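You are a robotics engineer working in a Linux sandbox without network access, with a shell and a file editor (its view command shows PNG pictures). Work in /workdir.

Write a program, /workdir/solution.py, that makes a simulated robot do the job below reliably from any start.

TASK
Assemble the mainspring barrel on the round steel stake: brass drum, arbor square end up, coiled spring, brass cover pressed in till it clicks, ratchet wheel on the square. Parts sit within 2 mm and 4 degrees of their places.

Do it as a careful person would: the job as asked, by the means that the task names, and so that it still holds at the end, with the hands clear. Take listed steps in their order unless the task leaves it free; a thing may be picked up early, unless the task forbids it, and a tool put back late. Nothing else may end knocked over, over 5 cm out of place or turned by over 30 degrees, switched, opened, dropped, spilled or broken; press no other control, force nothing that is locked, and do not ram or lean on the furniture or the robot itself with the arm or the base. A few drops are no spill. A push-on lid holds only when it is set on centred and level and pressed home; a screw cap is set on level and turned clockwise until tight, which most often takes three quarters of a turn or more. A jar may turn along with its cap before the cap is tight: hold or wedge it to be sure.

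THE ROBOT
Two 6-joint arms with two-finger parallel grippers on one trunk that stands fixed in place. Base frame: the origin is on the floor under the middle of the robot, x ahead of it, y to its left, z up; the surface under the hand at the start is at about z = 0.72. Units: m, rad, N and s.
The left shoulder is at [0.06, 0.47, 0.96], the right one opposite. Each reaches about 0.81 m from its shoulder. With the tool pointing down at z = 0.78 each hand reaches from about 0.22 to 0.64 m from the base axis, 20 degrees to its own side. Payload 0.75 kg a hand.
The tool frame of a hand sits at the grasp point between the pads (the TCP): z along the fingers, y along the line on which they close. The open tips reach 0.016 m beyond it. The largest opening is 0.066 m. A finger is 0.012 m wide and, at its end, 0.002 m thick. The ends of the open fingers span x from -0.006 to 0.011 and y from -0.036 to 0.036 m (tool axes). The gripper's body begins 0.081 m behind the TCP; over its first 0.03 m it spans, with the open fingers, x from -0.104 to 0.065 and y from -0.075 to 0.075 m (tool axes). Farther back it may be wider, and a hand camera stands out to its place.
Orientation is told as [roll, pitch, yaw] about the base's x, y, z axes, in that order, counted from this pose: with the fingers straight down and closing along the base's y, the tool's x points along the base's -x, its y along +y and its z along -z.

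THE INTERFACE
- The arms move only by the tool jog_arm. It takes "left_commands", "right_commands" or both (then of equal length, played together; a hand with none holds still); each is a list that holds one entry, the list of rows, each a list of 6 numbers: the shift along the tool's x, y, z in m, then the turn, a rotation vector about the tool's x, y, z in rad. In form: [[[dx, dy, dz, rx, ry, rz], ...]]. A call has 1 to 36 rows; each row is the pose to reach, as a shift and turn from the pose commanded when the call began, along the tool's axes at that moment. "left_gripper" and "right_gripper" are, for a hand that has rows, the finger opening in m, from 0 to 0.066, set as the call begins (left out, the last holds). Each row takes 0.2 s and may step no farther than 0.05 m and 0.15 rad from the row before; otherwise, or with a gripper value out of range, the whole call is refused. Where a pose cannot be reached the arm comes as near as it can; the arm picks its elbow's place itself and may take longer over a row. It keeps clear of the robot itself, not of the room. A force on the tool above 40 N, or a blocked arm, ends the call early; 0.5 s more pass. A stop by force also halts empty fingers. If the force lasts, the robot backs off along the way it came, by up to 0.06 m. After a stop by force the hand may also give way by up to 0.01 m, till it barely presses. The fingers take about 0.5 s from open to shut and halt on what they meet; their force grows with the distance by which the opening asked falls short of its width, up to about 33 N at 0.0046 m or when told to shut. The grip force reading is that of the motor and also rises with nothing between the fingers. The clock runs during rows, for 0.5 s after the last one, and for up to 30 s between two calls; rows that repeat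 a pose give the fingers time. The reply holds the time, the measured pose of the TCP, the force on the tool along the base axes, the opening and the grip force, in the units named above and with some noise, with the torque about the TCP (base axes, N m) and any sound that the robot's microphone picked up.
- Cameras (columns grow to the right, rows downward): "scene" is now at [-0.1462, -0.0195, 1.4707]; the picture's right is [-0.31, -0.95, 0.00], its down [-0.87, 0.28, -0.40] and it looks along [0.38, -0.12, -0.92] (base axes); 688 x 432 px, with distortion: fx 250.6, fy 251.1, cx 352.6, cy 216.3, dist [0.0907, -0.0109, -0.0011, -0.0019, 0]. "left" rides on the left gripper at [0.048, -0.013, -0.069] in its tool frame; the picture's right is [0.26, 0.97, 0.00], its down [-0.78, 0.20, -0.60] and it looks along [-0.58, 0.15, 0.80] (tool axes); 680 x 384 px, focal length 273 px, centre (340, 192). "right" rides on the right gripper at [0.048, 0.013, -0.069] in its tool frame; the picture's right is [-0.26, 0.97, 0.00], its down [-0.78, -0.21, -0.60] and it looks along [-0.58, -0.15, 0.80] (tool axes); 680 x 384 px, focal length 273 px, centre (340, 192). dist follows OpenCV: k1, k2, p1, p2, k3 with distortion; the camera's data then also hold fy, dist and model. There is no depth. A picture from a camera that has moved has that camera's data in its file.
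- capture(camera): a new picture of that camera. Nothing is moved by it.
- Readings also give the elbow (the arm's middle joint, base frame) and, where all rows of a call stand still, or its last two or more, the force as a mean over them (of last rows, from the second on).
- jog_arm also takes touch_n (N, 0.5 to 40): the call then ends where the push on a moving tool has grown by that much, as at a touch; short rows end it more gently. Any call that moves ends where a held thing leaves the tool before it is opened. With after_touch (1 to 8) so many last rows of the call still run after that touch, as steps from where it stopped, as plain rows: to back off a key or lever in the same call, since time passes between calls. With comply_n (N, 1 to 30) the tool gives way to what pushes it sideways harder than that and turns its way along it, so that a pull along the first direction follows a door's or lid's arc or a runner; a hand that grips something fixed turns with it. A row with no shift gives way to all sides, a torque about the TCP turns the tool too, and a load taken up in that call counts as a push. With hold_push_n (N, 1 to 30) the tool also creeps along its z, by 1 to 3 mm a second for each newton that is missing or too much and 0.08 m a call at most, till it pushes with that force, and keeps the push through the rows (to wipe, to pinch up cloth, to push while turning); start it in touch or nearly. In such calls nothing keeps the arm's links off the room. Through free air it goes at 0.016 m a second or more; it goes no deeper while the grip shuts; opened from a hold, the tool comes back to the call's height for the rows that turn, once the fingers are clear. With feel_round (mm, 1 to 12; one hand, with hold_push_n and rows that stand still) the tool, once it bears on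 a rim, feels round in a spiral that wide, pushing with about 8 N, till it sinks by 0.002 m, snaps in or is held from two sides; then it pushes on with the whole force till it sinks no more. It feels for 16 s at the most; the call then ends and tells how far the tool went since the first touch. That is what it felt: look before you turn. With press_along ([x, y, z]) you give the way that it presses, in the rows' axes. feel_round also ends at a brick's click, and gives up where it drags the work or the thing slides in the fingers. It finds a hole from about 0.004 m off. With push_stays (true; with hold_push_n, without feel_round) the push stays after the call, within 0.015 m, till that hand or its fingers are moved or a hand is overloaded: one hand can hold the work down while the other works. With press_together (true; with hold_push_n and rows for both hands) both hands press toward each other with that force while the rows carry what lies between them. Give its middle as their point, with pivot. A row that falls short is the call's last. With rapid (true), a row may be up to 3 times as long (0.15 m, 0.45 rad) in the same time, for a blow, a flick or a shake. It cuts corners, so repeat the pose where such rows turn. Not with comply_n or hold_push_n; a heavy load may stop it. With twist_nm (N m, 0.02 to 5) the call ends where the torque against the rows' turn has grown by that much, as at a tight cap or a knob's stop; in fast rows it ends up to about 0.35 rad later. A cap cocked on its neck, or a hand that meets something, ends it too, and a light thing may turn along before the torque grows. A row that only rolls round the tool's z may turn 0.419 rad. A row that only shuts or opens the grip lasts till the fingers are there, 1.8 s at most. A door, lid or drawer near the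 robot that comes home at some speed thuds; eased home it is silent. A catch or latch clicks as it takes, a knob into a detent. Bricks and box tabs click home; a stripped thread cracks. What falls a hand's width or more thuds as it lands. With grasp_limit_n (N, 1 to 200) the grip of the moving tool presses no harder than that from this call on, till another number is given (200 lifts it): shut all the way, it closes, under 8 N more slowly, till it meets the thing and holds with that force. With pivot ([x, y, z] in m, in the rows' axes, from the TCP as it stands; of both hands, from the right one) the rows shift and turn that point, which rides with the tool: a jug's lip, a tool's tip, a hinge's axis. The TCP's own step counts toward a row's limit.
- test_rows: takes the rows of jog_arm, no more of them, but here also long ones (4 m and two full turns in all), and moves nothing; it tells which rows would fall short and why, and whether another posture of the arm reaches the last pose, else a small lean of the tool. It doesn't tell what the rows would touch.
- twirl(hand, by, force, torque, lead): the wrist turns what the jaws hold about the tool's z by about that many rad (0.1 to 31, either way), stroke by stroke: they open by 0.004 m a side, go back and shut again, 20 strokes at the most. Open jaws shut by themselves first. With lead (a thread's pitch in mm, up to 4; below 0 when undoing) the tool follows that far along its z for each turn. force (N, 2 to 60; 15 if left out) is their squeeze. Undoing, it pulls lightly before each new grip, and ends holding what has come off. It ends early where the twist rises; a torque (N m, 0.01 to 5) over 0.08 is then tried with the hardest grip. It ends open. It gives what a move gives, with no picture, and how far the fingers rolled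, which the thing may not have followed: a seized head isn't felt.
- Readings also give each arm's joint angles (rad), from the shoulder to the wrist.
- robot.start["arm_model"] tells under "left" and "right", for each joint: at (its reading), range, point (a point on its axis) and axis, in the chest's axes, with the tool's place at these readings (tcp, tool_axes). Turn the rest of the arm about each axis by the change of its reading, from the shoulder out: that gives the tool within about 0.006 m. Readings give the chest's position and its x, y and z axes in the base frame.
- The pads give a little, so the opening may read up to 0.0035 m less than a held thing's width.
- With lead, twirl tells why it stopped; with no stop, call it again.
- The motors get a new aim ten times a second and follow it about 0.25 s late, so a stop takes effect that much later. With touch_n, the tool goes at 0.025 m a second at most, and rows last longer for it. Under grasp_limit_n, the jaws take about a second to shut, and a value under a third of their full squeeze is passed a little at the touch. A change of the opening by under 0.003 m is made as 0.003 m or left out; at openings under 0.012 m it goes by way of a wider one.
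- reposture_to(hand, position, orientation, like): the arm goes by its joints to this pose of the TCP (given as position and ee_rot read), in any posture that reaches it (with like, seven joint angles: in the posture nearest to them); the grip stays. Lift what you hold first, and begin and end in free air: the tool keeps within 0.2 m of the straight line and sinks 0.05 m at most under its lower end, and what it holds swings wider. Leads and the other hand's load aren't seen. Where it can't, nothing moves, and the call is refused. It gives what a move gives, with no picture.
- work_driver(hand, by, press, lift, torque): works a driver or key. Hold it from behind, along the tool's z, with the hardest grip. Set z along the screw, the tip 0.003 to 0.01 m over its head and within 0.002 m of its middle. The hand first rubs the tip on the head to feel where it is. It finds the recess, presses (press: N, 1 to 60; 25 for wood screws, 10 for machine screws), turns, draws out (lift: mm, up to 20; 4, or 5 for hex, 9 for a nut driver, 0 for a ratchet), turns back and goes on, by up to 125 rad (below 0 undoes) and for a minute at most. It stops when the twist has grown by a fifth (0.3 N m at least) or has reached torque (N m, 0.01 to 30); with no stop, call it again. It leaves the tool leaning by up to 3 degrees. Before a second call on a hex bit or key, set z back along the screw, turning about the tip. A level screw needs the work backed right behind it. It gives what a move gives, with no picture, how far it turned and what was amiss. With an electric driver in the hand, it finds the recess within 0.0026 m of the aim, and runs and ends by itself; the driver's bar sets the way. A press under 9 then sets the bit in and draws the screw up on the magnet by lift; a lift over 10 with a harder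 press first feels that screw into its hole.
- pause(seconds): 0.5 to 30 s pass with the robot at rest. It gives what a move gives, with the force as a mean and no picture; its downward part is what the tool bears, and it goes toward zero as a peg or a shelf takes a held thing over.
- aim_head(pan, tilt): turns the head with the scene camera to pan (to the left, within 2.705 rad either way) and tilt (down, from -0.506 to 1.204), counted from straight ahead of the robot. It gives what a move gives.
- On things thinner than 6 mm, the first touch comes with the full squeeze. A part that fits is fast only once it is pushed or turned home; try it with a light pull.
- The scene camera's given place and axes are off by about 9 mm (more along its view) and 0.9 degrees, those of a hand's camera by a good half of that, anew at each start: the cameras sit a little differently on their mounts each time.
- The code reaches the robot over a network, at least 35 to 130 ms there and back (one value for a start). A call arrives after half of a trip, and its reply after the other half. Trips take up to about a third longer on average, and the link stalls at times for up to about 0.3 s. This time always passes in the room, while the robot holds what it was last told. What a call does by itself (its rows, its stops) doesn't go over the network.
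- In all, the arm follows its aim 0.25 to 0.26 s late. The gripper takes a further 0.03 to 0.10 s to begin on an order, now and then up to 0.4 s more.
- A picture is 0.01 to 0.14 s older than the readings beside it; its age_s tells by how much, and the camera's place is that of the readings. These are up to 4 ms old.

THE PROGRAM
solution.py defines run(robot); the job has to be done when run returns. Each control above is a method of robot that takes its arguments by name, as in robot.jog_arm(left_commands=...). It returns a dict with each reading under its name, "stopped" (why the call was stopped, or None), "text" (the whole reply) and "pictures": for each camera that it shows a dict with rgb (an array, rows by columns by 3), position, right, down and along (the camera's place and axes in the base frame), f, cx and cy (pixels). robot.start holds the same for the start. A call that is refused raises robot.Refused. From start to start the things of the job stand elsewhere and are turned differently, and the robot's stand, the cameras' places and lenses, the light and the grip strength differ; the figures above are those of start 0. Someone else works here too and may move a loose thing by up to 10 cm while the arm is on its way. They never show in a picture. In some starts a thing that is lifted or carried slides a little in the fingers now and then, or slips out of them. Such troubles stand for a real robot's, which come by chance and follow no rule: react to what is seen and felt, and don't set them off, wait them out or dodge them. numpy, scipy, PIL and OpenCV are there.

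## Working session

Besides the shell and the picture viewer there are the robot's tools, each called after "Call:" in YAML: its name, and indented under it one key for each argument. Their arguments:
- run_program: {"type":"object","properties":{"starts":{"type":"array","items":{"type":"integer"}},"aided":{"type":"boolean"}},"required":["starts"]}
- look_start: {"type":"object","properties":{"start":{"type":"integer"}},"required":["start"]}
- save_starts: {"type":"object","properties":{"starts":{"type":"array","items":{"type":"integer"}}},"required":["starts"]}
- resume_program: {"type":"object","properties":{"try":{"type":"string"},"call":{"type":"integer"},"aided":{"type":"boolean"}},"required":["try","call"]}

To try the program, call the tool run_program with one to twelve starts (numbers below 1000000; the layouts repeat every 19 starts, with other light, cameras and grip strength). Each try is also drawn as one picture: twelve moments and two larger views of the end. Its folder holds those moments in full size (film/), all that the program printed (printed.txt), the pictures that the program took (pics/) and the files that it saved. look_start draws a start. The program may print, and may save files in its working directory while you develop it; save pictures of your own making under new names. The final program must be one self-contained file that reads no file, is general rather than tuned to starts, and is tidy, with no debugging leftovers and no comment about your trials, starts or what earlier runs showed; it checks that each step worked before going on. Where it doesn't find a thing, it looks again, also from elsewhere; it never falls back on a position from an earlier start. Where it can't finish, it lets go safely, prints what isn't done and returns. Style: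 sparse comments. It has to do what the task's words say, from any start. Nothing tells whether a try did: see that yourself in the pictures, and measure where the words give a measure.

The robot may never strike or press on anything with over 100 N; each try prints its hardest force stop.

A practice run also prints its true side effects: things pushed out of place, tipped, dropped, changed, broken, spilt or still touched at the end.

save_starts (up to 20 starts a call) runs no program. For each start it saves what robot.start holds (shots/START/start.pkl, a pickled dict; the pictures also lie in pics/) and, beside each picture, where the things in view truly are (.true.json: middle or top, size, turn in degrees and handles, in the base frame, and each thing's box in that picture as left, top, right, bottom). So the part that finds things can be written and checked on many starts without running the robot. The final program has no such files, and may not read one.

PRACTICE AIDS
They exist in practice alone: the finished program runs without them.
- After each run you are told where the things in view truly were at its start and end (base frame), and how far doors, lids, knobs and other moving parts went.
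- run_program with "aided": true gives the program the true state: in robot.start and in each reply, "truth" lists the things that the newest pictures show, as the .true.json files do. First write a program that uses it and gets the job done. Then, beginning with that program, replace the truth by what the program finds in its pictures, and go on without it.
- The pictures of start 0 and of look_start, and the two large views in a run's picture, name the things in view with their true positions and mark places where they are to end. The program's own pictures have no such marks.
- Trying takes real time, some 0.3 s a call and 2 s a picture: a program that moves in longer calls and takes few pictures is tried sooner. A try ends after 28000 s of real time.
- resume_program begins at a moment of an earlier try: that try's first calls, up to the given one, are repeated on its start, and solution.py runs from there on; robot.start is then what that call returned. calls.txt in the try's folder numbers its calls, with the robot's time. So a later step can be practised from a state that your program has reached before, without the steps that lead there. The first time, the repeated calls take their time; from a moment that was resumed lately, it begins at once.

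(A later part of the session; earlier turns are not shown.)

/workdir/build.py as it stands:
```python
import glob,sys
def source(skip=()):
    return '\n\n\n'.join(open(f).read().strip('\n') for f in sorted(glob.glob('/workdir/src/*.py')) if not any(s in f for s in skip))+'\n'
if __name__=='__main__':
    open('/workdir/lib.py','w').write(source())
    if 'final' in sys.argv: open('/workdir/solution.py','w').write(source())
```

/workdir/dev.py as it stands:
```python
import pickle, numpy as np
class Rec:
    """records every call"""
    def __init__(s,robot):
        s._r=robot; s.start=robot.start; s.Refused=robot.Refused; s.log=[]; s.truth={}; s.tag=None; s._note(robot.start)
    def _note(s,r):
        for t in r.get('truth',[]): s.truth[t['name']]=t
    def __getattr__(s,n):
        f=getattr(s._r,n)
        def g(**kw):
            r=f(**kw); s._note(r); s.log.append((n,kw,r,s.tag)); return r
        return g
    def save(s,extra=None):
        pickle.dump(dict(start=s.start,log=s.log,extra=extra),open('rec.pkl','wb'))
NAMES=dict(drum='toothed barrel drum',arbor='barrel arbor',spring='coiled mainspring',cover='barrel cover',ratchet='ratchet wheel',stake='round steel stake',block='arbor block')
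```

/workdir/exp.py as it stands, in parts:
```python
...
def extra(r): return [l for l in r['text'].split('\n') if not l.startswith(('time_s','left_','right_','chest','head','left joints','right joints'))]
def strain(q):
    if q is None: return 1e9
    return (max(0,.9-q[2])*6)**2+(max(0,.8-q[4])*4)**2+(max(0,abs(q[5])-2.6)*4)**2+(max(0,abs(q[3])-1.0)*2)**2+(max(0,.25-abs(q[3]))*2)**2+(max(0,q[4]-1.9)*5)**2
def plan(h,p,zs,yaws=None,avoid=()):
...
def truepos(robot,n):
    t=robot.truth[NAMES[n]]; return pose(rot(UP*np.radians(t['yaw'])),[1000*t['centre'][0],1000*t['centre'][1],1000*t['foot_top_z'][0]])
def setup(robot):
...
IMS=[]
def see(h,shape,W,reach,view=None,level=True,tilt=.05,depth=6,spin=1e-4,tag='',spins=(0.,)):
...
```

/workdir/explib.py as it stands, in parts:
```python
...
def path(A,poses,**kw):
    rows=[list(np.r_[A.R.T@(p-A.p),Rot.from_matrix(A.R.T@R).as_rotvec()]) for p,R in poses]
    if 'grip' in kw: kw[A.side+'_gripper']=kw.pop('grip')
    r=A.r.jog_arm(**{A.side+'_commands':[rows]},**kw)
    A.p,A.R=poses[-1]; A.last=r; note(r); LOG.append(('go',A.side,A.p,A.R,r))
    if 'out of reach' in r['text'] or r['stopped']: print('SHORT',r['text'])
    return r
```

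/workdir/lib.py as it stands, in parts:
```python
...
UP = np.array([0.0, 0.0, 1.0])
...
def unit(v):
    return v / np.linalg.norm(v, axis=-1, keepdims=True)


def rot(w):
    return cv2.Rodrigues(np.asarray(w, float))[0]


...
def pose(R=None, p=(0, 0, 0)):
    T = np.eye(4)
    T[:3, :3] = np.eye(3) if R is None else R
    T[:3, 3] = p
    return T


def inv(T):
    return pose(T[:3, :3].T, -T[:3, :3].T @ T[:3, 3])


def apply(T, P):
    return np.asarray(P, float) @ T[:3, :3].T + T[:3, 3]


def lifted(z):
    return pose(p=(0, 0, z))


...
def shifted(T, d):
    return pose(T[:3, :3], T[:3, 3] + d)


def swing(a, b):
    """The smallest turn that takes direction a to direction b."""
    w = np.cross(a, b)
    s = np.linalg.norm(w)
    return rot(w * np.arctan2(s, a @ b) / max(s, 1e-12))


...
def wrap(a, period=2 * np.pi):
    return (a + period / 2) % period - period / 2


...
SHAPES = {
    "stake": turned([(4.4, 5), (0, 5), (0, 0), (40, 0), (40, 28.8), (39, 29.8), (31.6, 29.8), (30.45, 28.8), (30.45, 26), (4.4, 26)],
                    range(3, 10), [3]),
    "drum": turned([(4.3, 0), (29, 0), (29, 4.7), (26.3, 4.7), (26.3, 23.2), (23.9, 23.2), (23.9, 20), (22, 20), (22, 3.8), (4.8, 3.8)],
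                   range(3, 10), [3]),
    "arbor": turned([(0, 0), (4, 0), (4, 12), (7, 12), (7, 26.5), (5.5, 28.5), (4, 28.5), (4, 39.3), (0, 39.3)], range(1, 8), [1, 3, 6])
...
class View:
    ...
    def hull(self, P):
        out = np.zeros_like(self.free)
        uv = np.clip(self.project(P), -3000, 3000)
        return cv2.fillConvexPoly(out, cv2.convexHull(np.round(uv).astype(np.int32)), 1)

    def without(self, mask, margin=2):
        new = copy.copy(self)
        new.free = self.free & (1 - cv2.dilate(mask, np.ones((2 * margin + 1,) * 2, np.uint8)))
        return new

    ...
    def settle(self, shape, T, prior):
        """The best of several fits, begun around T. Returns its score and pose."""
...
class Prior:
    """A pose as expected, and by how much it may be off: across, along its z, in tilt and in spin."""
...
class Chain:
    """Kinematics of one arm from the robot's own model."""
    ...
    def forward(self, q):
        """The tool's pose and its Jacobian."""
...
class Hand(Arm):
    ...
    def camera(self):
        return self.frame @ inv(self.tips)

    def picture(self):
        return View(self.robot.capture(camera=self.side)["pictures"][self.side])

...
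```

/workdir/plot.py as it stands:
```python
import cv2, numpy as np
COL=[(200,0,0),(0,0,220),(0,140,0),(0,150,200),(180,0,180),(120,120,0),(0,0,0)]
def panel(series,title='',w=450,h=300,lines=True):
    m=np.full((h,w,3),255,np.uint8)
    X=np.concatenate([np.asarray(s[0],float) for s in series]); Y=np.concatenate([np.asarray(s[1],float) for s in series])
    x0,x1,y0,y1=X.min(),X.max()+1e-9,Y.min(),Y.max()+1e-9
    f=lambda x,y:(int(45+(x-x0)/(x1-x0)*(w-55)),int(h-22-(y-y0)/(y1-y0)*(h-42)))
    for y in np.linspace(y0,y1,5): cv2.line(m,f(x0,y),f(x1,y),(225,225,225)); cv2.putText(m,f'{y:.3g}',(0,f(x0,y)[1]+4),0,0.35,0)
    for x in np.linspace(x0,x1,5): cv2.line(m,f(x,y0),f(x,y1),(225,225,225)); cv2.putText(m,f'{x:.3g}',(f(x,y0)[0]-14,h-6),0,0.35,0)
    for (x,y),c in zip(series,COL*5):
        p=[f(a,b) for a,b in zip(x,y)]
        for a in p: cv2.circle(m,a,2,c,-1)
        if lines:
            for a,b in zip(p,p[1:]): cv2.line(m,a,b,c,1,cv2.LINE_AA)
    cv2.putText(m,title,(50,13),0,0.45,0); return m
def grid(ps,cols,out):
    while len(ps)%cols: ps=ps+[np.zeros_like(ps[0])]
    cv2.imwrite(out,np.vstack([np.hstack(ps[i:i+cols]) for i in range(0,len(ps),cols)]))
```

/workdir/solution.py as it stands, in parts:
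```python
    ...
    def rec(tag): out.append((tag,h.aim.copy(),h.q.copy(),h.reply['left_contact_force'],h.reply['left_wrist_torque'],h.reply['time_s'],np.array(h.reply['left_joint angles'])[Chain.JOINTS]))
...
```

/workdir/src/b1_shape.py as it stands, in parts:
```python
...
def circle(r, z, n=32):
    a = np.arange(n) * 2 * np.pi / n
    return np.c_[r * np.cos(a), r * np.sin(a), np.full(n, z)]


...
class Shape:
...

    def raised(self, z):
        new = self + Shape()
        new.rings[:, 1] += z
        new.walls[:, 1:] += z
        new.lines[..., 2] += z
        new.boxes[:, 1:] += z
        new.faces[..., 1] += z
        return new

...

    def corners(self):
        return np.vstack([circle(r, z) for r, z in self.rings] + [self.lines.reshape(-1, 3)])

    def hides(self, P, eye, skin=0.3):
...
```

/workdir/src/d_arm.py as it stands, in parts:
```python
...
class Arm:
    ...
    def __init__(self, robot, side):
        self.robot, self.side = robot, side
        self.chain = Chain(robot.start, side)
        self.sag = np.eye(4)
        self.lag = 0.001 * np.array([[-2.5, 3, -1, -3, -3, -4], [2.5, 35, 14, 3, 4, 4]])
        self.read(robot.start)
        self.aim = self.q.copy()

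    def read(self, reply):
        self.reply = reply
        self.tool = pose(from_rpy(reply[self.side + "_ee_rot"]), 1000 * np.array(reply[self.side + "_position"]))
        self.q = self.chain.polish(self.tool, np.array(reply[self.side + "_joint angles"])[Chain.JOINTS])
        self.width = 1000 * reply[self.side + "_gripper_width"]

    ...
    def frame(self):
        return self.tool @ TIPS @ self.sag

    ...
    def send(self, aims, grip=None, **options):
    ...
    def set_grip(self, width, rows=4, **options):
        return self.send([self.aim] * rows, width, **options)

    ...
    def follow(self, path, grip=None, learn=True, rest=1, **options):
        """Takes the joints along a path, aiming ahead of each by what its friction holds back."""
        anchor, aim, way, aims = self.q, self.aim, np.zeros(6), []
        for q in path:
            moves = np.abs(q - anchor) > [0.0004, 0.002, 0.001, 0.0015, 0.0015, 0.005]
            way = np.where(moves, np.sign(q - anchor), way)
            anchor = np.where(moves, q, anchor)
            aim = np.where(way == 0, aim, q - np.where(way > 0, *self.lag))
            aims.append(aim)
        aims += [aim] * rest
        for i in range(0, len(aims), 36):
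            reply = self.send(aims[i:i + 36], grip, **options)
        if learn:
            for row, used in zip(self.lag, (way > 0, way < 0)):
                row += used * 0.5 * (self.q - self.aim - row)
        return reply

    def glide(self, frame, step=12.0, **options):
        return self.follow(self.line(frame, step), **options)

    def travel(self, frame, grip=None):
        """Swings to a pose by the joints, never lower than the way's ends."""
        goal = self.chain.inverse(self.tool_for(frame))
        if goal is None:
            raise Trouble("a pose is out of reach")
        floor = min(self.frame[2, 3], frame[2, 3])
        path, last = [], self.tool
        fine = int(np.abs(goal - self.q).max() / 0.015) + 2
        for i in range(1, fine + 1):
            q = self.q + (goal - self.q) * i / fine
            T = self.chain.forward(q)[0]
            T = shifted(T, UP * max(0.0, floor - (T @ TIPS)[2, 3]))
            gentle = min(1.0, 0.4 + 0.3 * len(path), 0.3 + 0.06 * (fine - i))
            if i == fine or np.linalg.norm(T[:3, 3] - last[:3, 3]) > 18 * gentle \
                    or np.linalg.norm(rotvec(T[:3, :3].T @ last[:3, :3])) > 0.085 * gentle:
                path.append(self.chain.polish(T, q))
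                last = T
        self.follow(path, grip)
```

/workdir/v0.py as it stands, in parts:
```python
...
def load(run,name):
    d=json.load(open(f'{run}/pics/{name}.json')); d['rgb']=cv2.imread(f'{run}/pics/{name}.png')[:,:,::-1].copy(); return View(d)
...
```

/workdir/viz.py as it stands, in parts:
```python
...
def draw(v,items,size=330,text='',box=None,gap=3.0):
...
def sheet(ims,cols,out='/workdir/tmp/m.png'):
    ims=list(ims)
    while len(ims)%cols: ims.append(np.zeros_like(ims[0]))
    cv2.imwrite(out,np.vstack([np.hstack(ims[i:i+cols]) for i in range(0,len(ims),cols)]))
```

Call:
run_program:
  starts: [0,5]
  aided: true

```text
start 0: the program ran to its end; ended at 290 s after 228 calls; force stops 0; side effects: none; picture: runs/010_start0/film.png
truly, at the start (base frame, m): toothed barrel drum middle [0.315, 0.176, 0.731], turned 76.0 degrees; barrel arbor middle [0.405, 0.2, 0.758], turned -85.0 degrees; coiled mainspring middle [0.44, 0.11, 0.727], turned 66.0 degrees; ratchet wheel middle [0.32, -0.096, 0.726], turned 10.0 degrees; barrel cover middle [0.33, -0.326, 0.725], turned 128.0 degrees; arbor block middle [0.405, 0.2, 0.731], turned -85.0 degrees; round steel stake middle [0.42, 0.0, 0.735], turned -90.0 degrees; solder reel middle [0.545, 0.105, 0.732], turned 90.0 degrees; socket switch middle [0.578, -0.016, 0.751], turned to -12.0 degrees (shut -12.0, open 12.0); steel parts tray middle [0.56, 0.225, 0.729], turned 92.0 degrees; soldering iron rest middle [0.67, 0.13, 0.736], turned 90.0 degrees; lighter button middle [0.687, -0.162, 0.725], slid to -0.0 (shut 0.0, open 0.004)
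truly, at the end (base frame, m): toothed barrel drum middle [0.315, 0.176, 0.731], turned 76.0 degrees; barrel arbor middle [0.405, 0.2, 0.758], turned -85.0 degrees; coiled mainspring middle [0.44, 0.11, 0.727], turned 66.0 degrees; ratchet wheel middle [0.32, -0.096, 0.726], turned 10.0 degrees; barrel cover middle [0.33, -0.326, 0.725], turned 128.0 degrees; round steel stake middle [0.42, 0.0, 0.735], turned -90.0 degrees; solder reel middle [0.545, 0.105, 0.732], turned 90.0 degrees; arbor block middle [0.405, 0.2, 0.731], turned -85.0 degrees; steel parts tray middle [0.56, 0.225, 0.729], turned 92.0 degrees; soldering iron rest middle [0.67, 0.13, 0.736], turned 90.0 degrees; orange lighter middle [0.723, -0.164, 0.725], turned -174.0 degrees; tub lid middle [0.538, -0.725, 0.756], turned 90.0 degrees; black screw tub middle [0.538, -0.725, 0.739], turned 90.0 degrees
truly, parts that move: socket switch turns from -12 (shut) to 12 (open) degrees: -12 at the start, -12 to -12 on the way, -12 at the end; lighter button slides from 0 (shut) to 4 (open) mm: -0 at the start, -0 to -0 on the way, -0 at the end
cal 0.904377587374411 [-0.11 -9.47  2.31]
cal 0.904996227982299 [-0.38 -3.2   2.13]
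plan 0 (np.float64(1.0471975511965976), array([0.76, 1.01, 0.96, 0.49, 1.11, 1.6 ]))

start 5: the program ran to its end; ended at 292 s after 228 calls; force stops 0; side effects: none; picture: runs/010_start5/film.png
truly, at the start (base frame, m): toothed barrel drum middle [0.572, 0.211, 0.731], turned -91.0 degrees; barrel arbor middle [0.474, 0.266, 0.758], turned -71.0 degrees; coiled mainspring middle [0.371, 0.166, 0.727], turned 38.0 degrees; ratchet wheel middle [0.505, -0.018, 0.726], turned -178.0 degrees; barrel cover middle [0.412, -0.05, 0.725], turned -31.0 degrees; arbor block middle [0.474, 0.266, 0.731], turned -71.0 degrees; round steel stake middle [0.52, 0.1, 0.735], turned -90.0 degrees; solder reel middle [0.645, 0.205, 0.732], turned 90.0 degrees
truly, at the end (base frame, m): toothed barrel drum middle [0.572, 0.211, 0.731], turned -91.0 degrees; barrel arbor middle [0.474, 0.266, 0.758], turned -71.0 degrees; coiled mainspring middle [0.371, 0.166, 0.727], turned 38.0 degrees; ratchet wheel middle [0.505, -0.018, 0.726], turned -178.0 degrees; barrel cover middle [0.412, -0.05, 0.725], turned -31.0 degrees; round steel stake middle [0.52, 0.1, 0.735], turned -90.0 degrees; socket switch middle [0.678, 0.084, 0.751], turned to -12.0 degrees (shut -12.0, open 12.0); arbor block middle [0.474, 0.266, 0.731], turned -71.0 degrees; steel parts tray middle [0.66, 0.325, 0.729], turned 92.0 degrees; soldering iron rest middle [0.77, 0.23, 0.736], turned 90.0 degrees; orange lighter middle [0.823, -0.064, 0.725], turned -174.0 degrees; tub lid middle [0.638, -0.625, 0.756], turned 90.0 degrees; black screw tub middle [0.638, -0.625, 0.739], turned 90.0 degrees
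truly, parts that move: socket switch turns from -12 (shut) to 12 (open) degrees: -12 at the start, -12 to -12 on the way, -12 at the end
cal 0.8187818793230481 [-0.95  2.83  1.  ]
cal 0.9486181057744326 [-9.34  0.97 12.05]
plan 0 (np.float64(1.3089969389957472), array([0.52, 0.99, 0.99, 0.5 , 1.09, 1.61]))
```

```bash
cd /workdir; cat > tmp/a.py <<'E'
import sys; sys.path.insert(0,'/workdir')
from lib import *
import pickle,glob
from plot import *
np.set_printoptions(precision=2,suppress=True,linewidth=160)
ps=[]
for d in sorted(glob.glob('runs/010_*')):
    R=pickle.load(open(d+'/rec.pkl','rb')); o=R['extra']; c=Chain(R['start'],'left')
    A=np.array([x[1] for x in o])*1e3; Q=np.array([x[2] for x in o])*1e3; tag=np.array([x[0] for x in o])
    for j in range(5):
        seg=[slice(20,60),slice(60,100),slice(100,140),slice(140,180)]
        ps.append(panel([(Q[s,j]-A[0,j],Q[s,j]-A[s,j]) for s in seg],f'j{j} lag vs q',300,330))
    k=tag=='dither'; print('dither lag',(Q-A)[k].mean(0),(Q-A)[k].std(0)); k=tag=='pause'; print('pause',Q[k].std(0),Q[k][-1]-Q[k][0])
    tau=[]
    for x in o:
        T,J=c.forward(x[2]); J=J.copy(); J[:3]/=1000; tau.append(J.T@np.r_[x[3],x[4]])
    tau=np.array(tau)
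    for j in range(6):
        p=np.polyfit((Q-A)[:,j]/1e3,tau[:,j],1); print(j,p,np.std(tau[:,j]-np.polyval(p,(Q-A)[:,j]/1e3)).round(3),tau[:,j].std().round(3))
grid(ps,5,'tmp/p.png')
E
python3 tmp/a.py
```

```text
dither lag [-0.32 26.38 10.62 -1.53 -2.04 -3.22] [1.35 3.99 4.82 2.03 4.05 2.02]
pause [0.26 0.96 2.24 0.25 1.23 0.43] [ 0.55 -1.66  4.36  0.63 -0.64 -0.88]
0 [-149.79    0.06] 0.647 0.689
1 [-2.79  0.3 ] 0.766 0.768
2 [100.02  -0.73] 1.491 1.75
3 [18.54  0.02] 0.165 0.177
4 [-100.88   -0.07] 1.372 1.457
5 [ 0.97 -0.  ] 0.025 0.025
dither lag [-0.44 25.01 10.67 -4.48 -1.   -1.76] [1.13 2.25 3.14 1.43 3.34 2.18]
pause [0.29 0.66 1.22 0.82 0.95 1.11] [ 0.11 -0.5  -4.19  0.99  2.26 -1.11]
0 [-159.36   -0.07] 0.465 0.561
1 [12.19 -0.05] 0.634 0.677
2 [84.53 -0.38] 1.151 1.33
3 [26.13  0.06] 0.142 0.159
4 [-121.13    0.11] 0.994 1.14
5 [ 3.33 -0.  ] 0.025 0.027
```

View /workdir/tmp/p.png

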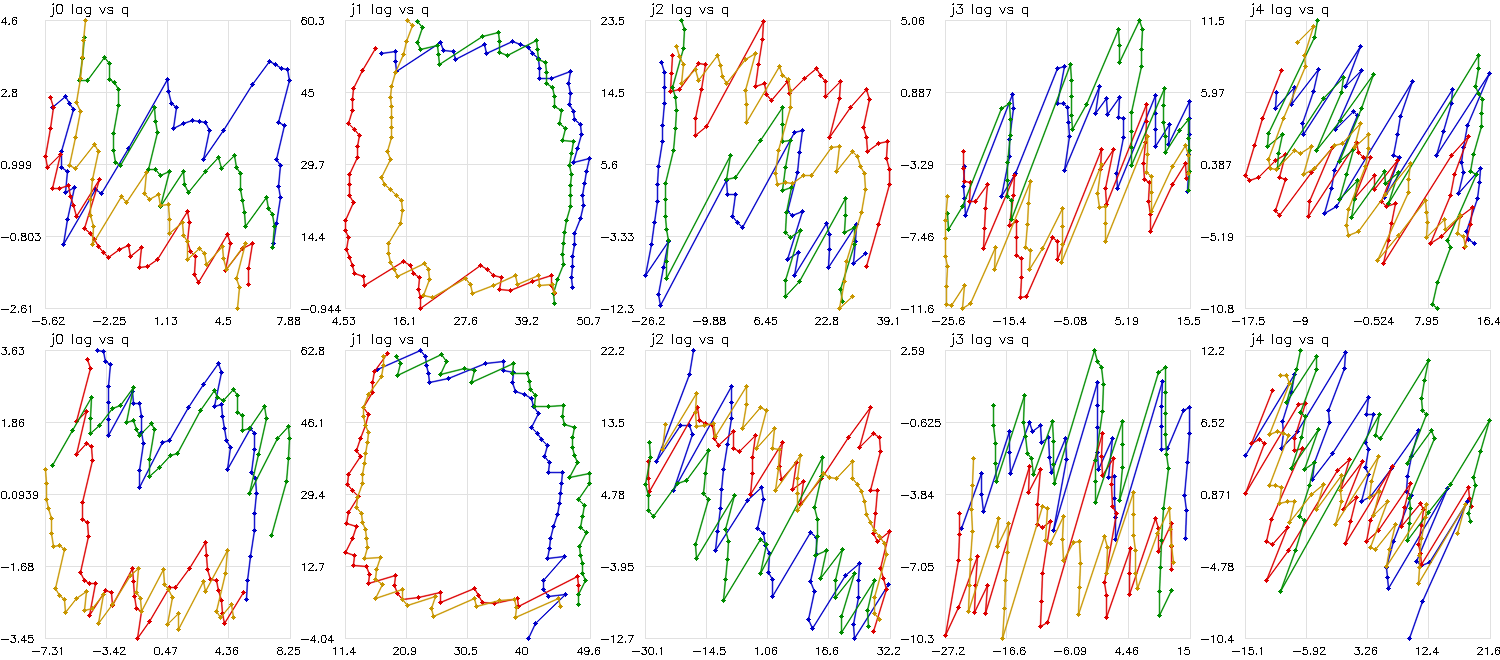

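```bash
cd /workdir; cat > tmp/a.py <<'E'
import sys; sys.path.insert(0,'/workdir')
from lib import *
import pickle,glob
from plot import *
np.set_printoptions(precision=2,suppress=True,linewidth=160)
ps=[]
for d in sorted(glob.glob('runs/010_*')):
    R=pickle.load(open(d+'/rec.pkl','rb')); o=R['extra']; c=Chain(R['start'],'left')
    A=np.array([x[1] for x in o])*1e3; Q=np.array([x[2] for x in o])*1e3; D=np.array([x[6] for x in o])*1e3; tag=np.array([x[0] for x in o])
    k=tag=='pause'; print(D[k].T); print('ik-direct',(Q-D).mean(0),(Q-D).std(0))
    P=np.array([np.r_[1000*np.array(l[2]['left_position']),1000*np.array(l[2]['left_ee_rot'])] for l in R['log'] if l[0]=='pause']); print(P.T)
    k=tag=='dither'; print('dither lag',(D-A)[k].mean(0),(D-A)[k].std(0))
    for j in range(5):
        seg=[slice(20,60),slice(60,100),slice(100,140),slice(140,180)]
        ps.append(panel([(A[s,j]-A[0,j],D[s,j]-A[0,j]) for s in seg],f'j{j} direct q vs aim',300,300))
grid(ps,5,'tmp/p.png')
E
python3 tmp/a.py
```

```text
[[ 757.  757.  757.  757.  757.  757.  757.  757.  757.  757.  757.  757.]
 [ 951.  951.  951.  951.  951.  949.  949.  949.  949.  949.  949.  949.]
 [ 946.  948.  948.  948.  949.  949.  949.  951.  951.  951.  951.  953.]
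 [ 475.  475.  475.  475.  475.  475.  475.  475.  475.  475.  475.  475.]
 [1182. 1182. 1182. 1182. 1182. 1182. 1182. 1180. 1180. 1180. 1180. 1180.]
 [1634. 1634. 1632. 1632. 1632. 1632. 1632. 1632. 1632. 1632. 1632. 1632.]]
ik-direct [ 0.05 -0.92  1.13 -0.05 -0.4  -0.18] [0.59 0.94 1.65 0.82 1.36 0.97]
[[ 425.   424.8  424.8  424.7  424.6  424.6  424.3  424.2  424.2  424.1  424.1  424.1]
 [   9.1    9.1    9.2    9.2    9.3    9.3    9.3    9.3    9.3    9.3    9.4    9.4]
 [ 809.2  809.2  809.1  809.1  809.   809.   809.   808.9  808.9  808.9  808.9  808.9]
 [   5.     7.     7.     7.     7.     7.     7.     7.     7.     7.     7.     7. ]
 [ 447.   447.   447.   447.   447.   447.   447.   447.   447.   447.   447.   447. ]
 [1047.  1047.  1047.  1047.  1047.  1047.  1047.  1047.  1047.  1047.  1047.  1047. ]]
dither lag [-0.37 27.05  9.98 -1.35 -1.98 -2.77] [1.48 4.01 4.35 1.82 3.18 2.26]
[[ 524.  524.  524.  524.  524.  524.  524.  524.  524.  524.  524.  524.]
 [ 937.  937.  937.  937.  937.  937.  937.  937.  935.  935.  935.  935.]
 [1005. 1005. 1005. 1005. 1005. 1004. 1004. 1004. 1004. 1004. 1004. 1004.]
 [ 475.  475.  475.  475.  475.  475.  475.  475.  475.  475.  475.  475.]
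 [1162. 1162. 1162. 1162. 1162. 1162. 1162. 1162. 1162. 1162. 1162. 1162.]
 [1646. 1646. 1646. 1644. 1644. 1644. 1644. 1644. 1644. 1644. 1644. 1644.]]
ik-direct [-0.39 -0.95  1.87  0.08 -0.55 -0.55] [0.68 0.98 1.61 0.9  1.38 1.01]
[[ 512.7  512.8  512.9  513.   513.   513.1  513.1  513.2  513.2  513.2  513.3  513.3]
 [ 112.1  112.   111.8  111.8  111.7  111.6  111.6  111.6  111.6  111.5  111.5  111.4]
 [ 799.9  800.1  800.   800.1  800.3  800.4  800.5  801.1  801.2  801.3  801.4  801.5]
 [  40.    40.    38.    38.    38.    38.    38.    37.    37.    37.    37.    37. ]
 [ 438.   439.   439.   439.   439.   439.   439.   438.   438.   438.   438.   440. ]
 [1316.  1314.  1314.  1314.  1314.  1314.  1314.  1314.  1314.  1314.  1314.  1313. ]]
dither lag [-0.24 26.01  8.88 -4.47 -0.49 -1.03] [1.08 2.43 3.58 1.48 3.41 2.53]
```

View /workdir/tmp/p.png

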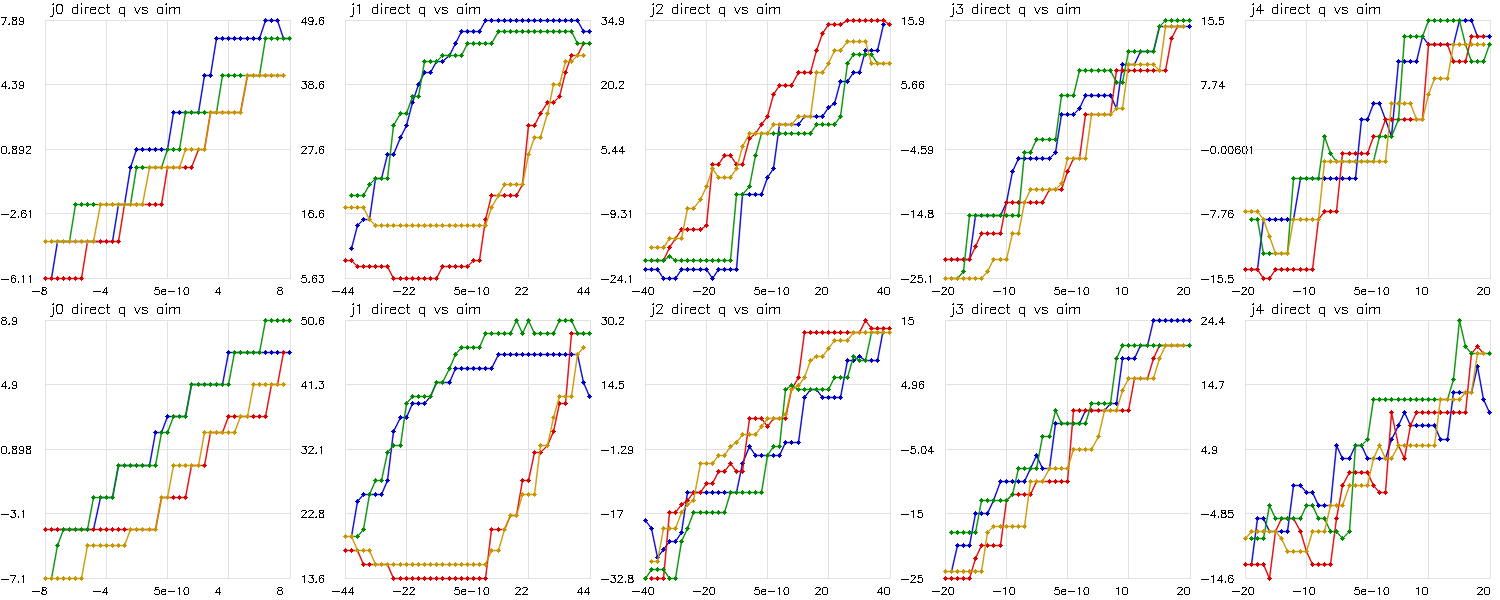

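```bash
cd /workdir; python3 - <<'E'
s=open('src/b1_shape.py').read()
a=s.index('    def raised(self'); b=s.index('    def corners(self')
s=s[:a]+s[b:]
s+='''

class Group:
    """Shapes with their poses. They hide each other; screens only hide."""

    def __init__(self, members, screens=()):
        self.members, self.screens = list(members), list(screens)

    def corners(self):
        return np.vstack([apply(T, shape.corners()) for shape, T in self.members])

    def edges(self, eye, step):
        points, ways = [], []
        for shape, T in self.members:
            P, W = shape.edges(apply(inv(T), eye), step)
            P, W = apply(T, P), W @ T[:3, :3].T
            for other, U in self.members + self.screens:
                if other is not shape:
                    shown = ~other.hides(apply(inv(U), P), apply(inv(U), eye))
                    P, W = P[shown], W[shown]
            points.append(P)
            ways.append(W)
        return np.vstack(points), np.vstack(ways)
'''
open('src/b1_shape.py','w').write(s)
s=open('src/d_arm.py').read()
s=s.replace("[[-2.5, 3, -1, -3, -3, -4], [2.5, 35, 14, 3, 4, 4]]","[[-1.5, 3, 1, -4, -2, -4], [1.5, 40, 13, 1, 3, 3]]")
s=s.replace('''        if learn:
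            for row, used in zip(self.lag, (way > 0, way < 0)):
                row += used * 0.5 * (self.q - self.aim - row)
''','''        if learn:
            for row, used in zip(self.lag, (path[-1] - start > 0.012, path[-1] - start < -0.012)):
                row += used * [0.2, 0.5, 0.3, 0.2, 0.2, 0.2] * (self.q - self.aim - row)
''').replace("anchor, aim, way, aims = self.q, self.aim, np.zeros(6), []","start = anchor = self.q\n        aim, way, aims = self.aim, np.zeros(6), []")
s=s.replace('''    def travel(self''','''    def levers(self, point):
        """How a point of the hand moves with each joint."""
        T, J = self.chain.forward(self.q)
        return J[:3] + np.cross(J[3:].T, point - T[:3, 3]).T

    def trim(self, goal, across=0.5, height=0.8, tries=6, point=(0, 0, 0)):
        """Brings a point of the hand to a place by the readings, moving as few joints as it can."""
        push = np.zeros(6)
        for _ in range(tries):
            now = apply(self.frame, point)
            miss = goal - now
            if np.hypot(miss[0], miss[1]) < across and abs(miss[2]) < height:
                return True
            J = self.levers(now)
            wrist = max((3, 4), key=lambda j: abs(np.linalg.det(J[:, [0, 1, j]])))
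            step = np.zeros(6)
            step[[0, 1, wrist]] = np.linalg.solve(J[:, [0, 1, wrist]], miss)
            if abs(J[2, 1] * step[1]) < 0.7 * height:
                step[1] = 0
                step[[0, wrist]] = np.linalg.solve(J[:2, [0, wrist]], miss[:2])
            step *= np.abs(step) * np.linalg.norm(J, axis=0) > 0.5 * across
            push *= np.sign(push) == np.sign(step)
            before = self.q
            self.send([np.where(step == 0, self.aim, self.q + step + push - np.where(step > 0, *self.lag))] * 2)
            stuck = (self.q - before) * np.sign(step) < 0.4 * np.abs(step)
            push = stuck * (push + np.sign(step) * [0.001, 0.006, 0, 0.002, 0.0025, 0])
        return False

    def travel(self''')
open('src/d_arm.py','w').write(s)
s=open('exp.py').read()
s+='''
LOG=open('log.txt','w')
def log(*a): LOG.write(' '.join(str(np.round(x,2)) if isinstance(x,(float,np.floating)) else str(x) for x in a)+'\\n'); LOG.flush()
print=log
SEAT=dict(drum=26,arbor=17.7,spring=29.7,cover=46.1,ratchet=57)
GRASP=dict(drum=13,arbor=23,spring=11.5,cover=6.5,ratchet=7)
TOP=dict(drum=23,arbor=57,spring=15,cover=11,ratchet=11)
OPEN=dict(drum=66,arbor=30,spring=56,cover=32,ratchet=30)
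def heldmask(v,n,T):
    m=0
    P=dict(drum=[np.vstack([circle(30,0),circle(30,5),circle(26.5,23)])],arbor=[np.vstack([circle(7,12),circle(7,27)]),np.vstack([circle(4,0),circle(4,57)])],spring=[np.vstack([circle(21,0),circle(21,15)])],
      cover=[np.vstack([circle(23.5,0),circle(23.5,3),circle(8,11)])],ratchet=[np.vstack([circle(17.3,0),circle(17.3,3),circle(7.5,11)])])[n]
    for X in P: m=m|v.hull(apply(T,X))
    hole=dict(spring=(8.5,15),cover=(4.1,10.7)).get(n)
    if hole: m=m&(1-(v.hull(apply(T,circle(hole[0],0)))&v.hull(apply(T,circle(*hole)))))
    return v.without(m,1)
'''
s=s.replace("def strain(q):","def strain(q):",1)
open('exp.py','w').write(s)
E
python3 build.py
cat > solution.py <<'E'
import sys; sys.path.insert(0,'/workdir')
from exp import *
def run(robot):
    robot=Rec(robot)
    try: go(robot)
    finally: robot.save(); sheet(IMS,8,'fits.png')
def pick(robot,h,n,R):
    W=truepos(robot,n); sh=SHAPES[n]; sp=.1 if n in('arbor','ratchet') else 1e-4
    h.travel(pose(R,W[:3,3]+UP*(TOP[n]+75)),grip=66); h.picture(); W=truepos(robot,n)
    h.glide(pose(R,W[:3,3]+UP*(TOP[n]+45)))
    g=Group([(sh,np.eye(4)),(SHAPES['block'],lifted(-10))]) if n=='arbor' else sh
    W,v=see(h,g,W,25,tag=n,spin=sp,spins=np.radians([-5,0,5]) if sp>.01 else (0.,))
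    h.glide(pose(R,W[:3,3]+UP*(TOP[n]+8))); W,v=see(h,g,W,5,tag=n,depth=3,spin=sp,tilt=.02); IMS.pop()
    goal=W[:3,3]+UP*GRASP[n]
    h.glide(pose(R,goal+UP*2.5),step=6,grip=OPEN[n]); log('ERR',h.frame[:3,3]-goal)
    W,v=see(h,g,W,4,tag=n,depth=2,spin=sp,tilt=.02);goal=W[:3,3]+UP*GRASP[n]
    c=len(robot.log); ok=h.trim(goal,.8,.9); log('trim',ok,len(robot.log)-c,h.frame[:3,3]-goal)
    r=h.set_grip(0,6); log('width',h.width,r['left_finger_force'],extra(r))
    G=inv(h.frame)@W
    h.glide(shifted(h.frame,UP*20),step=3); h.glide(shifted(h.frame,UP*70))
    return held(h,n,G,4)[0]
def held(h,n,G,reach=2):
    sp=.05 if n in('arbor','ratchet') else 1e-4
    W,v=see(h,SHAPES[n],h.frame@G,reach,tag='held',depth=1.5,tilt=.03,level=False,spin=sp); G=inv(h.frame)@W
    log('held',inv(G)[:3,3],np.degrees(G[:3,2]),h.width); return G,heldmask(v,n,h.tips@G)
def go(robot):
    H=setup(robot); h=H['left']; stack=[(SHAPES['stake'],np.eye(4))]; seats={}
    S=truepos(robot,'stake'); Rs=plan(h,S[:3,3],(760,830)); ys=np.arctan2(Rs[1,0],Rs[0,0])
    for n in SEAT:
        W=truepos(robot,n); yaws=None
        if n=='ratchet':
            A=S@seats['arbor']; yaws=ys+np.arctan2(W[1,0],W[0,0])-np.arctan2(A[1,0],A[0,0])+np.arange(4)*np.pi/2
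        R=plan(h,W[:3,3],(735,830),yaws,avoid=[S[:3,3]]+([truepos(robot,'arbor')[:3,3]] if n=='drum' else []))
        log('=====',n); G=pick(robot,h,n,R)
        entry=dict(drum=30,arbor=29.7,spring=49.2,cover=74.7,ratchet=74.7)[n]; high=max(entry+12,dict(drum=45,arbor=62,spring=86).get(n,0))
        def aimat(z,off=np.zeros(3),C=None):
            W=h.frame@G; R=swing(W[:3,2],UP)@W[:3,:3]; Rh=R@G[:3,:3].T; d=wrap(ys-np.arctan2(Rh[1,0],Rh[0,0]))
            if n=='ratchet': A=S@seats['arbor']; d+=wrap(np.arctan2(A[1,0],A[0,0])-np.arctan2(R[1,0],R[0,0])-d,np.pi/2)
            return pose(rot(UP*d)@R,(S[:3,3] if C is None else C)+UP*z+off)@inv(G)
        side=Rs[:,1]*-dict(drum=75,arbor=35,spring=55,cover=55,ratchet=45)[n]+unit(Rs[:,0]*[1,1,0])*15
        h.travel(aimat(high+25,side)); h.glide(aimat(high,side)); G,v=held(h,n,G); IMS.pop()
        S,v=see(h,Group(stack),S,15,view=v,tag='stack',depth=3,tilt=.04)
        for i,m in enumerate(seats):
            g=Group([(SHAPES[m],np.eye(4))],[(s,inv(seats[m])@T) for s,T in stack if s is not SHAPES[m]]); T0=inv(h.camera)@S@seats[m]
            sc,T=v.settle(g,T0,Prior(T0,1,.5,.03 if m=='arbor' else .003,.1 if m=='arbor' else 1e-4,20 if m=='arbor' else 10)); seats[m]=inv(S)@h.camera@T; stack[i+1]=(SHAPES[m],seats[m])
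            log('  seat',m,sc,seats[m][:3,3],np.degrees(seats[m][:2,2]),np.degrees(np.arctan2(seats[m][1,0],seats[m][0,0])))
        IMS[-1]=draw(v,[(Group(stack),inv(h.camera)@S)],300,'stack')
        def centre():
            C=S[:3,3].copy()
            if n in('arbor','spring'): C[:2]=(S@seats['drum'])[:2,3]
            if n in('cover','ratchet'): C[:2]=apply(S@seats['arbor'],UP*57)[:2]
            return C
        h.glide(aimat(high,C=centre()))
        if n=='spring': h.glide(aimat(78,C=centre())); h.trim(centre()+UP*78,1,2,point=G[:3,3])
        h.glide(aimat(entry+5,C=centre()),step=6); G,v=held(h,n,G)
        S,v=see(h,Group(stack),S,3,view=v,tag='stack',depth=1,tilt=.006)
        c=len(robot.log); ok=h.trim(centre()+UP*(entry+2),.5,1.2,8,point=G[:3,3]); log('trim',ok,len(robot.log)-c,(h.frame@G)[:3,3]-centre())
        def state(t,r): log(t,(h.frame@G)[:3,3]-centre(),'lag',1000*(h.q-h.aim),r['left_contact_force'],extra(r))
        r=h.glide(aimat(entry-4,C=centre()),step=1,learn=False); state('down',r); h.picture()
        for k in range(6):
            if (h.frame@G)[2,3]-S[2,3]<entry-2: break
            J=h.levers((h.frame@G)[:3,3]); a0=h.aim.copy(); rows=[]
            for i in range(24):
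                rad=min(1+.4*k,.5*i,.5*(23-i)); d=np.r_[rad*np.cos(i*.8),rad*np.sin(i*.8),0]; dq=np.zeros(6); dq[[0,4]]=np.linalg.solve(J[:2,[0,4]],d[:2]); rows.append(a0+dq*[1.6,0,0,0,1.8,0])
            r=h.send(rows); state('wiggle',r); h.picture()
        z=(h.frame@G)[2,3]-S[2,3]
        if z>entry-2: log('FAILED'); return
        end=dict(drum=24,arbor=18,spring=41,cover=45,ratchet=57)[n]
        r=h.glide(aimat(end,C=centre()),step=1.5,learn=False); state('end',r); h.picture()
        if n=='cover':
            for k in range(10):
                J=h.levers((h.frame@G)[:3,3]); dq=J.T@[0,0,-1]/np.array([150,265,227,20,37,10])/1000*2.5
                r=h.send([h.aim+dq*(i+1)/3 for i in range(3)]); state('press',r)
                if 'click' in r['text']: break
            h.picture()
        h.send([h.q-h.lag.mean(0)]*2); h.set_grip(min(66,h.width+7)); h.picture()
        h.glide(shifted(h.frame,UP*(100+S[2,3]-h.frame[2,3])),step=5)
        W=h.frame@G; seats[n]=pose(rot(UP*np.arctan2((inv(S)@W)[1,0],(inv(S)@W)[0,0])),UP*SEAT[n]); stack.append((SHAPES[n],seats[n]))
        h.set_grip(66); S,v=see(h,Group(stack),S,5,tag='done',depth=2,tilt=.02); log(robot.truth[NAMES[n]])
E
```

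```text
(no output)
```

Call:
run_program:
  starts: [7,16]
  aided: true

```text
start 7: the program crashed; ended at 182 s after 137 calls; force stops 0; side effects: none; picture: runs/011_start7/film.png
truly, at the start (base frame, m): toothed barrel drum middle [0.319, 0.261, 0.731], turned -142.0 degrees; barrel arbor middle [0.256, 0.385, 0.758], turned -90.0 degrees; coiled mainspring middle [0.29, -0.115, 0.727], turned -94.0 degrees; ratchet wheel middle [0.265, -0.03, 0.726], turned -122.0 degrees; barrel cover middle [0.279, 0.064, 0.725], turned 12.0 degrees; steel parts tray middle [0.51, 0.375, 0.729], turned 92.0 degrees; arbor block middle [0.256, 0.385, 0.731], turned -90.0 degrees; solder reel middle [0.495, 0.255, 0.732], turned 90.0 degrees; round steel stake middle [0.37, 0.15, 0.735], turned -90.0 degrees; soldering iron rest middle [0.62, 0.28, 0.736], turned 90.0 degrees; socket switch middle [0.528, 0.134, 0.751], turned to -12.0 degrees (shut -12.0, open 12.0)
truly, at the end (base frame, m): 
truly, parts that move: socket switch turns from -12 (shut) to 12 (open) degrees: -12 at the start, -12 to -12 on the way, -12 at the end
SHORT None ["left hand out of reach, approached as far as the arm can: row 3 (row 3: the arm would meet the robot's body; short by 0.013 m and 0.0 rad)"]
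SHORT None ["left hand out of reach, approached as far as the arm can: row 2 (row 2: the arm would meet the robot's body; short by 0.013 m and 0.017 rad)"]
SHORT None ["left hand out of reach, approached as far as the arm can: row 3 (row 3: the arm would meet the robot's body; short by 0.005 m and 0.0 rad)"]
Traceback (most recent call last):
  File "solution.py", line 5, in run
    try: go(robot)
         ~~^^^^^^^
  File "solution.py", line 34, in go
    log('=====',n); G=pick(robot,h,n,R)
                      ~~~~^^^^^^^^^^^^^
  File "solution.py", line 17, in pick
    c=len(robot.log); ok=h.trim(goal,.8,.9); log('trim',ok,len(robot.log)-c,h.frame[:3,3]-goal)
                         ~~~~~~^^^^^^^^^^^^
  File "/workdir/lib.py", line 582, in trim
    self.send([np.where(step == 0, self.aim, self.q + step + push - np.where(step > 0, *self.lag))] * 2)
    ~~~~~~~~~^^^^^^^^^^^^^^^^^^^^^^^^^^^^^^^^^^^^^^^^^^^^^^^^^^^^^^^^^^^^^^^^^^^^^^^^^^^^^^^^^^^^^^^^^^^
  File "/workdir/lib.py", line 512, in send
    reply = self.robot.jog_arm(**options)
  File "/workdir/dev.py", line 11, in g
    r=f(**kw); s._note(r); s.log.append((n,kw,r,s.tag)); return r
Refused: row 1 steps farther than a row can; nothing moved

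start 16: the program crashed; ended at 40 s after 28 calls; force stops 0; side effects: wb drum is still touched; picture: runs/011_start16/film.png
truly, at the start (base frame, m): toothed barrel drum middle [0.447, 0.207, 0.731], turned -78.0 degrees; barrel arbor middle [0.345, 0.265, 0.758], turned -108.0 degrees; coiled mainspring middle [0.283, 0.043, 0.727], turned 12.0 degrees; ratchet wheel middle [0.384, -0.061, 0.726], turned -52.0 degrees; barrel cover middle [0.329, 0.142, 0.725], turned 80.0 degrees; round steel stake middle [0.42, 0.1, 0.735], turned -90.0 degrees; steel parts tray middle [0.56, 0.325, 0.729], turned 92.0 degrees; arbor block middle [0.345, 0.265, 0.731], turned -108.0 degrees; solder reel middle [0.545, 0.205, 0.732], turned 90.0 degrees; socket switch middle [0.578, 0.084, 0.751], turned to -12.0 degrees (shut -12.0, open 12.0); soldering iron rest middle [0.67, 0.23, 0.736], turned 90.0 degrees; lighter button middle [0.687, -0.062, 0.725], slid to -0.0 (shut 0.0, open 0.004); orange lighter middle [0.723, -0.064, 0.725], turned -174.0 degrees
truly, at the end (base frame, m): toothed barrel drum middle [0.444, 0.21, 0.809], turned -77.0 degrees; barrel arbor middle [0.345, 0.265, 0.758], turned -108.0 degrees; coiled mainspring middle [0.283, 0.043, 0.727], turned 12.0 degrees; ratchet wheel middle [0.384, -0.061, 0.726], turned -52.0 degrees; barrel cover middle [0.329, 0.142, 0.725], turned 80.0 degrees; solder reel middle [0.545, 0.205, 0.732], turned 90.0 degrees; round steel stake middle [0.42, 0.1, 0.735], turned -90.0 degrees; arbor block middle [0.345, 0.265, 0.731], turned -108.0 degrees; steel parts tray middle [0.56, 0.325, 0.729], turned 92.0 degrees; socket switch middle [0.578, 0.084, 0.751], turned to -12.0 degrees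 (shut -12.0, open 12.0); soldering iron rest middle [0.67, 0.23, 0.736], turned 90.0 degrees; tub lid middle [0.538, -0.625, 0.756], turned 90.0 degrees; black screw tub middle [0.538, -0.625, 0.739], turned 90.0 degrees; orange lighter middle [0.723, -0.064, 0.725], turned -174.0 degrees; stacked circuit board middle [0.721, -0.68, 0.746], turned 90.0 degrees
truly, parts that move: socket switch turns from -12 (shut) to 12 (open) degrees: -12 at the start, -12 to -12 on the way, -12 at the end; lighter button slides from 0 (shut) to 4 (open) mm: -0 at the start, -0 to -0 on the way, -0 at the end
Traceback (most recent call last):
  File "solution.py", line 5, in run
    try: go(robot)
         ~~^^^^^^^
  File "solution.py", line 41, in go
    h.travel(aimat(high+25,side)); h.glide(aimat(high,side)); G,v=held(h,n,G); IMS.pop()
    ~~~~~~~~^^^^^^^^^^^^^^^^^^^^^
  File "/workdir/lib.py", line 591, in travel
    raise Trouble("a pose is out of reach")
lib.Trouble: a pose is out of reach
```

```bash
cd /workdir; cut -c1-190 runs/011_start7/log.txt
```

```text
cal 0.77 [-0.52  4.97 -8.79]
cal 0.93 [ -7.47   0.14 -10.85]
plan 0 (np.float64(0.0), array([0.67, 0.84, 1.29, 0.28, 1.37, 0.56]))
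plan 0.0 (np.float64(0.1308996938995747), array([0.51, 0.63, 1.87, 0.31, 1.04, 0.43]))
===== drum
 see drum 0.63 d [ 1.78 -8.78  1.82] sag [ 1.59 -1.48  0.76] pos [320.78 252.22 721.82]
 see drum 0.56 d [ 0.09  1.06 -0.14] sag [ 1.59 -1.34  0.76] pos [320.87 253.29 721.69]
ERR [-0.12 -0.29  1.91]
 see drum 0.64 d [ 0.24  0.43 -0.05] sag [ 1.75 -1.4   0.84] pos [321.11 253.72 721.64]
trim True 1 [-0.57 -0.27  0.16]
width 52.4 25.6 []
 see held 0.62 d [ 0.06 -0.39 -0.18] sag [ 1.75 -1.4   0.84] pos [322.98 255.07 809.52]
held [ 0.08 -0.09 12.92] [-24.87   0.22  51.62] 52.4
 see held 0.57 d [-0.01  0.01  0.  ] sag [ 1.75 -1.4   0.84] pos [384.91  74.67 761.56]
held [ 0.04 -0.05 12.92] [-25.08   0.19  51.52] 52.4
 see stack 0.67 d [-3.45 -5.76  5.71] sag [ 3.23 -2.25  1.57] pos [366.55 144.24 725.71]
 see held 0.58 d [ 0.01  0.34 -3.93] sag [ 3.23 -2.25  1.57] pos [364.57 145.24 754.81]
held [ 0.04 -0.09 16.86] [-25.19  -0.96  51.45] 52.4
 see stack 0.55 d [ 4.05 -0.82 -0.58] sag [ 3.41 -2.21  1.66] pos [370.59 143.41 725.13]
trim True 6 [-0.15  0.19 31.98]
down [ 0.03  0.45 26.27] lag [ 0.85  3.67  4.07 -3.69 -6.26  2.37] [-1.3, 0.0, 1.3] []
end [ 0.37 -0.5  26.11] lag [-2.35  7.17 12.36 -3.07 -0.78  3.25] [-7.3, 6.5, 1.8] []
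 see done 0.59 d [ 0.35 -2.65  0.1 ] sag [ 1.47 -2.15  0.69] pos [370.94 140.77 725.23]
{'name': 'toothed barrel drum', 'centre': [0.385, 0.08, 0.767], 'size': [0.06, 0.06, 0.023], 'yaw': -148.0, 'tilt': 2, 'foot_top_z': [0.754, 0.78]}
plan 0.0 (np.float64(0.39269908169872414), array([0.14, 0.45, 2.32, 0.36, 0.82, 0.21]))
===== arbor
 see arbor 0.58 d [ 4.54 -7.25  2.1 ] sag [ 3.08 -0.39  1.52] pos [260.54 377.75 732.1 ]
 see arbor 0.61 d [ 0.88  0.93 -0.61] sag [ 2.48 -0.62  1.22] pos [261.42 378.68 731.49]
ERR [ 3.92 -1.28  3.77]
 see arbor 0.62 d [ 0.63  0.41 -1.04] sag [ 2.07 -0.48  1.03] pos [262.05 379.09 730.45]
trim True 2 [ 0.22 -0.02  0.59]
width 12.4 25.5 []
 see held 0.53 d [-0.37  0.18 -0.94] sag [ 2.07 -0.48  1.03] pos [264.45 379.41 824.46]
held [ 0.06  0.02 24.63] [-24.    -0.39  52.02] 12.4
 see held 0.5 d [-0.   -0.05  0.03] sag [ 2.07 -0.48  1.03] pos [385.11 107.27 786.9 ]
held [ 0.06  0.05 24.6 ] [-24.06  -0.27  52.  ] 12.4
 see stack 0.5 d [-2.52  1.42 -1.55] sag [ 2.21 -2.7   1.04] pos [368.41 142.19 723.67]
  seat drum 0.47 [ 0.06 -0.09 25.83] [-0.1 -0. ] -59.45
 see held 0.49 d [ 0.73  0.03 -0.21] sag [ 2.21 -2.7   1.04] pos [368.17 141.32 756.36]
held [ 0.2   0.07 24.81] [-25.49  -0.    51.31] 12.4
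 see stack 0.58 d [1.96 0.28 0.86] sag [ 1.84 -2.35  0.87] pos [370.38 142.47 724.53]
trim True 7 [ 0.37  0.18 31.44]
down [ 0.33 -0.1  27.31] lag [ 0.22  4.38 13.21  0.1  -1.11 -4.19] [-8.4, 5.2, 2.9] []
end [ 0.82 -0.24 19.39] lag [-1.65  7.    7.55 -1.63  9.09 -1.55] [-4.1, 5.3, 2.4] []
 see done 0.52 d [ 1.27 -0.24  0.2 ] sag [ 2.37 -3.21  1.13] pos [371.65 142.23 724.73]
{'name': 'barrel arbor', 'centre': [0.385, 0.112, 0.81], 'size': [0.014, 0.014, 0.057], 'yaw': -110.0, 'tilt': 4, 'foot_top_z': [0.781, 0.839]}
plan 0.0 (np.float64(1.0471975511965976), array([1.06, 1.06, 0.96, 0.54, 0.88, 1.79]))
===== spring
 see spring 0.72 d [ 4.27 -6.29 11.54] sag [-4.49 -0.46 -2.32] pos [ 294.27 -121.29  731.54]
 see spring 0.63 d [-3.91  2.05 -1.27] sag [-4.83  0.12 -2.52] pos [ 290.36 -119.24  730.27]
ERR [ 4.43 -5.72 11.12]
 see spring 0.61 d [ 0.16 -0.11  0.08] sag [-4.25  0.07 -2.22] pos [ 290.53 -119.35  730.35]
trim False 6 [-1.39  2.41 -4.98]
width 41.5 25.7 []
 see held 0.47 d [-0.79 -0.41 -2.04] sag [-4.25  0.07 -2.22] pos [ 287.58 -114.09  805.64]
held [-2.83  0.15 15.8 ] [-27.74  -2.97  50.04] 40.9
 see held 0.54 d [0.64 1.71 5.64] sag [-4.25  0.07 -2.22] pos [386.11  89.05 813.08]
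held [ 0.36  1.51 10.25] [-19.52   2.16  53.83] 40.6
 see stack 0.48 d [-2.52  2.26 -0.59] sag [ 2.95 -3.56  1.78] pos [369.12 144.48 724.15]
  seat drum 0.5 [ 0.15  0.09 25.89] [-0.11 -0.02] -59.45
  seat arbor 0.45 [ 0.34  0.47 17.8 ] [-0.89 -1.19] -16.59
 see held 0.58 d [-0.46 -0.72  2.27] sag [ 2.95 -3.56  1.78] pos [368.53 144.19 779.13]
held [-0.53  1.1   7.96] [-20.68   1.87  53.4 ] 40.6
 see stack 0.51 d [ 1.19 -1.24  0.38] sag [ 2.83 -2.76  1.73] pos [370.31 143.24 724.53]
trim False 8 [-1.13  0.4  51.25]
down [ 1.82 -0.86 45.65] lag [ 1.6   8.4   9.1  -5.21 -1.43  3.25] [-8.5, 5.8, 1.2] []
end [ 1.4  -1.22 43.95] lag [ -3.01   3.11 -12.25  -2.3    9.06  -2.18] [5.4, -2.4, 11.2] []
 see done 0.54 d [ 0.56  0.18 -0.4 ] sag [ 3.13 -3.03  1.84] pos [370.88 143.42 724.13]
{'name': 'coiled mainspring', 'centre': [0.388, 0.092, 0.819], 'size': [0.042, 0.042, 0.015], 'yaw': -159.0, 'tilt': 8, 'foot_top_z': [0.807, 0.83]}
plan 0.0 (np.float64(3.272492347489368), array([ 1.31,  0.73,  1.67, -0.7 ,  0.86, -1.23]))
===== cover
 see cover 0.67 d [-12.85   4.36  -2.98] sag [-1.67 -0.91 -0.48] pos [266.15  68.36 717.02]
 see cover 0.68 d [0.77 1.05 0.1 ] sag [-2.18 -0.79 -0.72] pos [266.92  69.41 717.12]
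ERR [ 7.8   0.58 64.81]
 see cover 0.65 d [0.4  0.42 0.1 ] sag [-2.52 -0.55 -0.88] pos [267.32  69.83 717.23]
```

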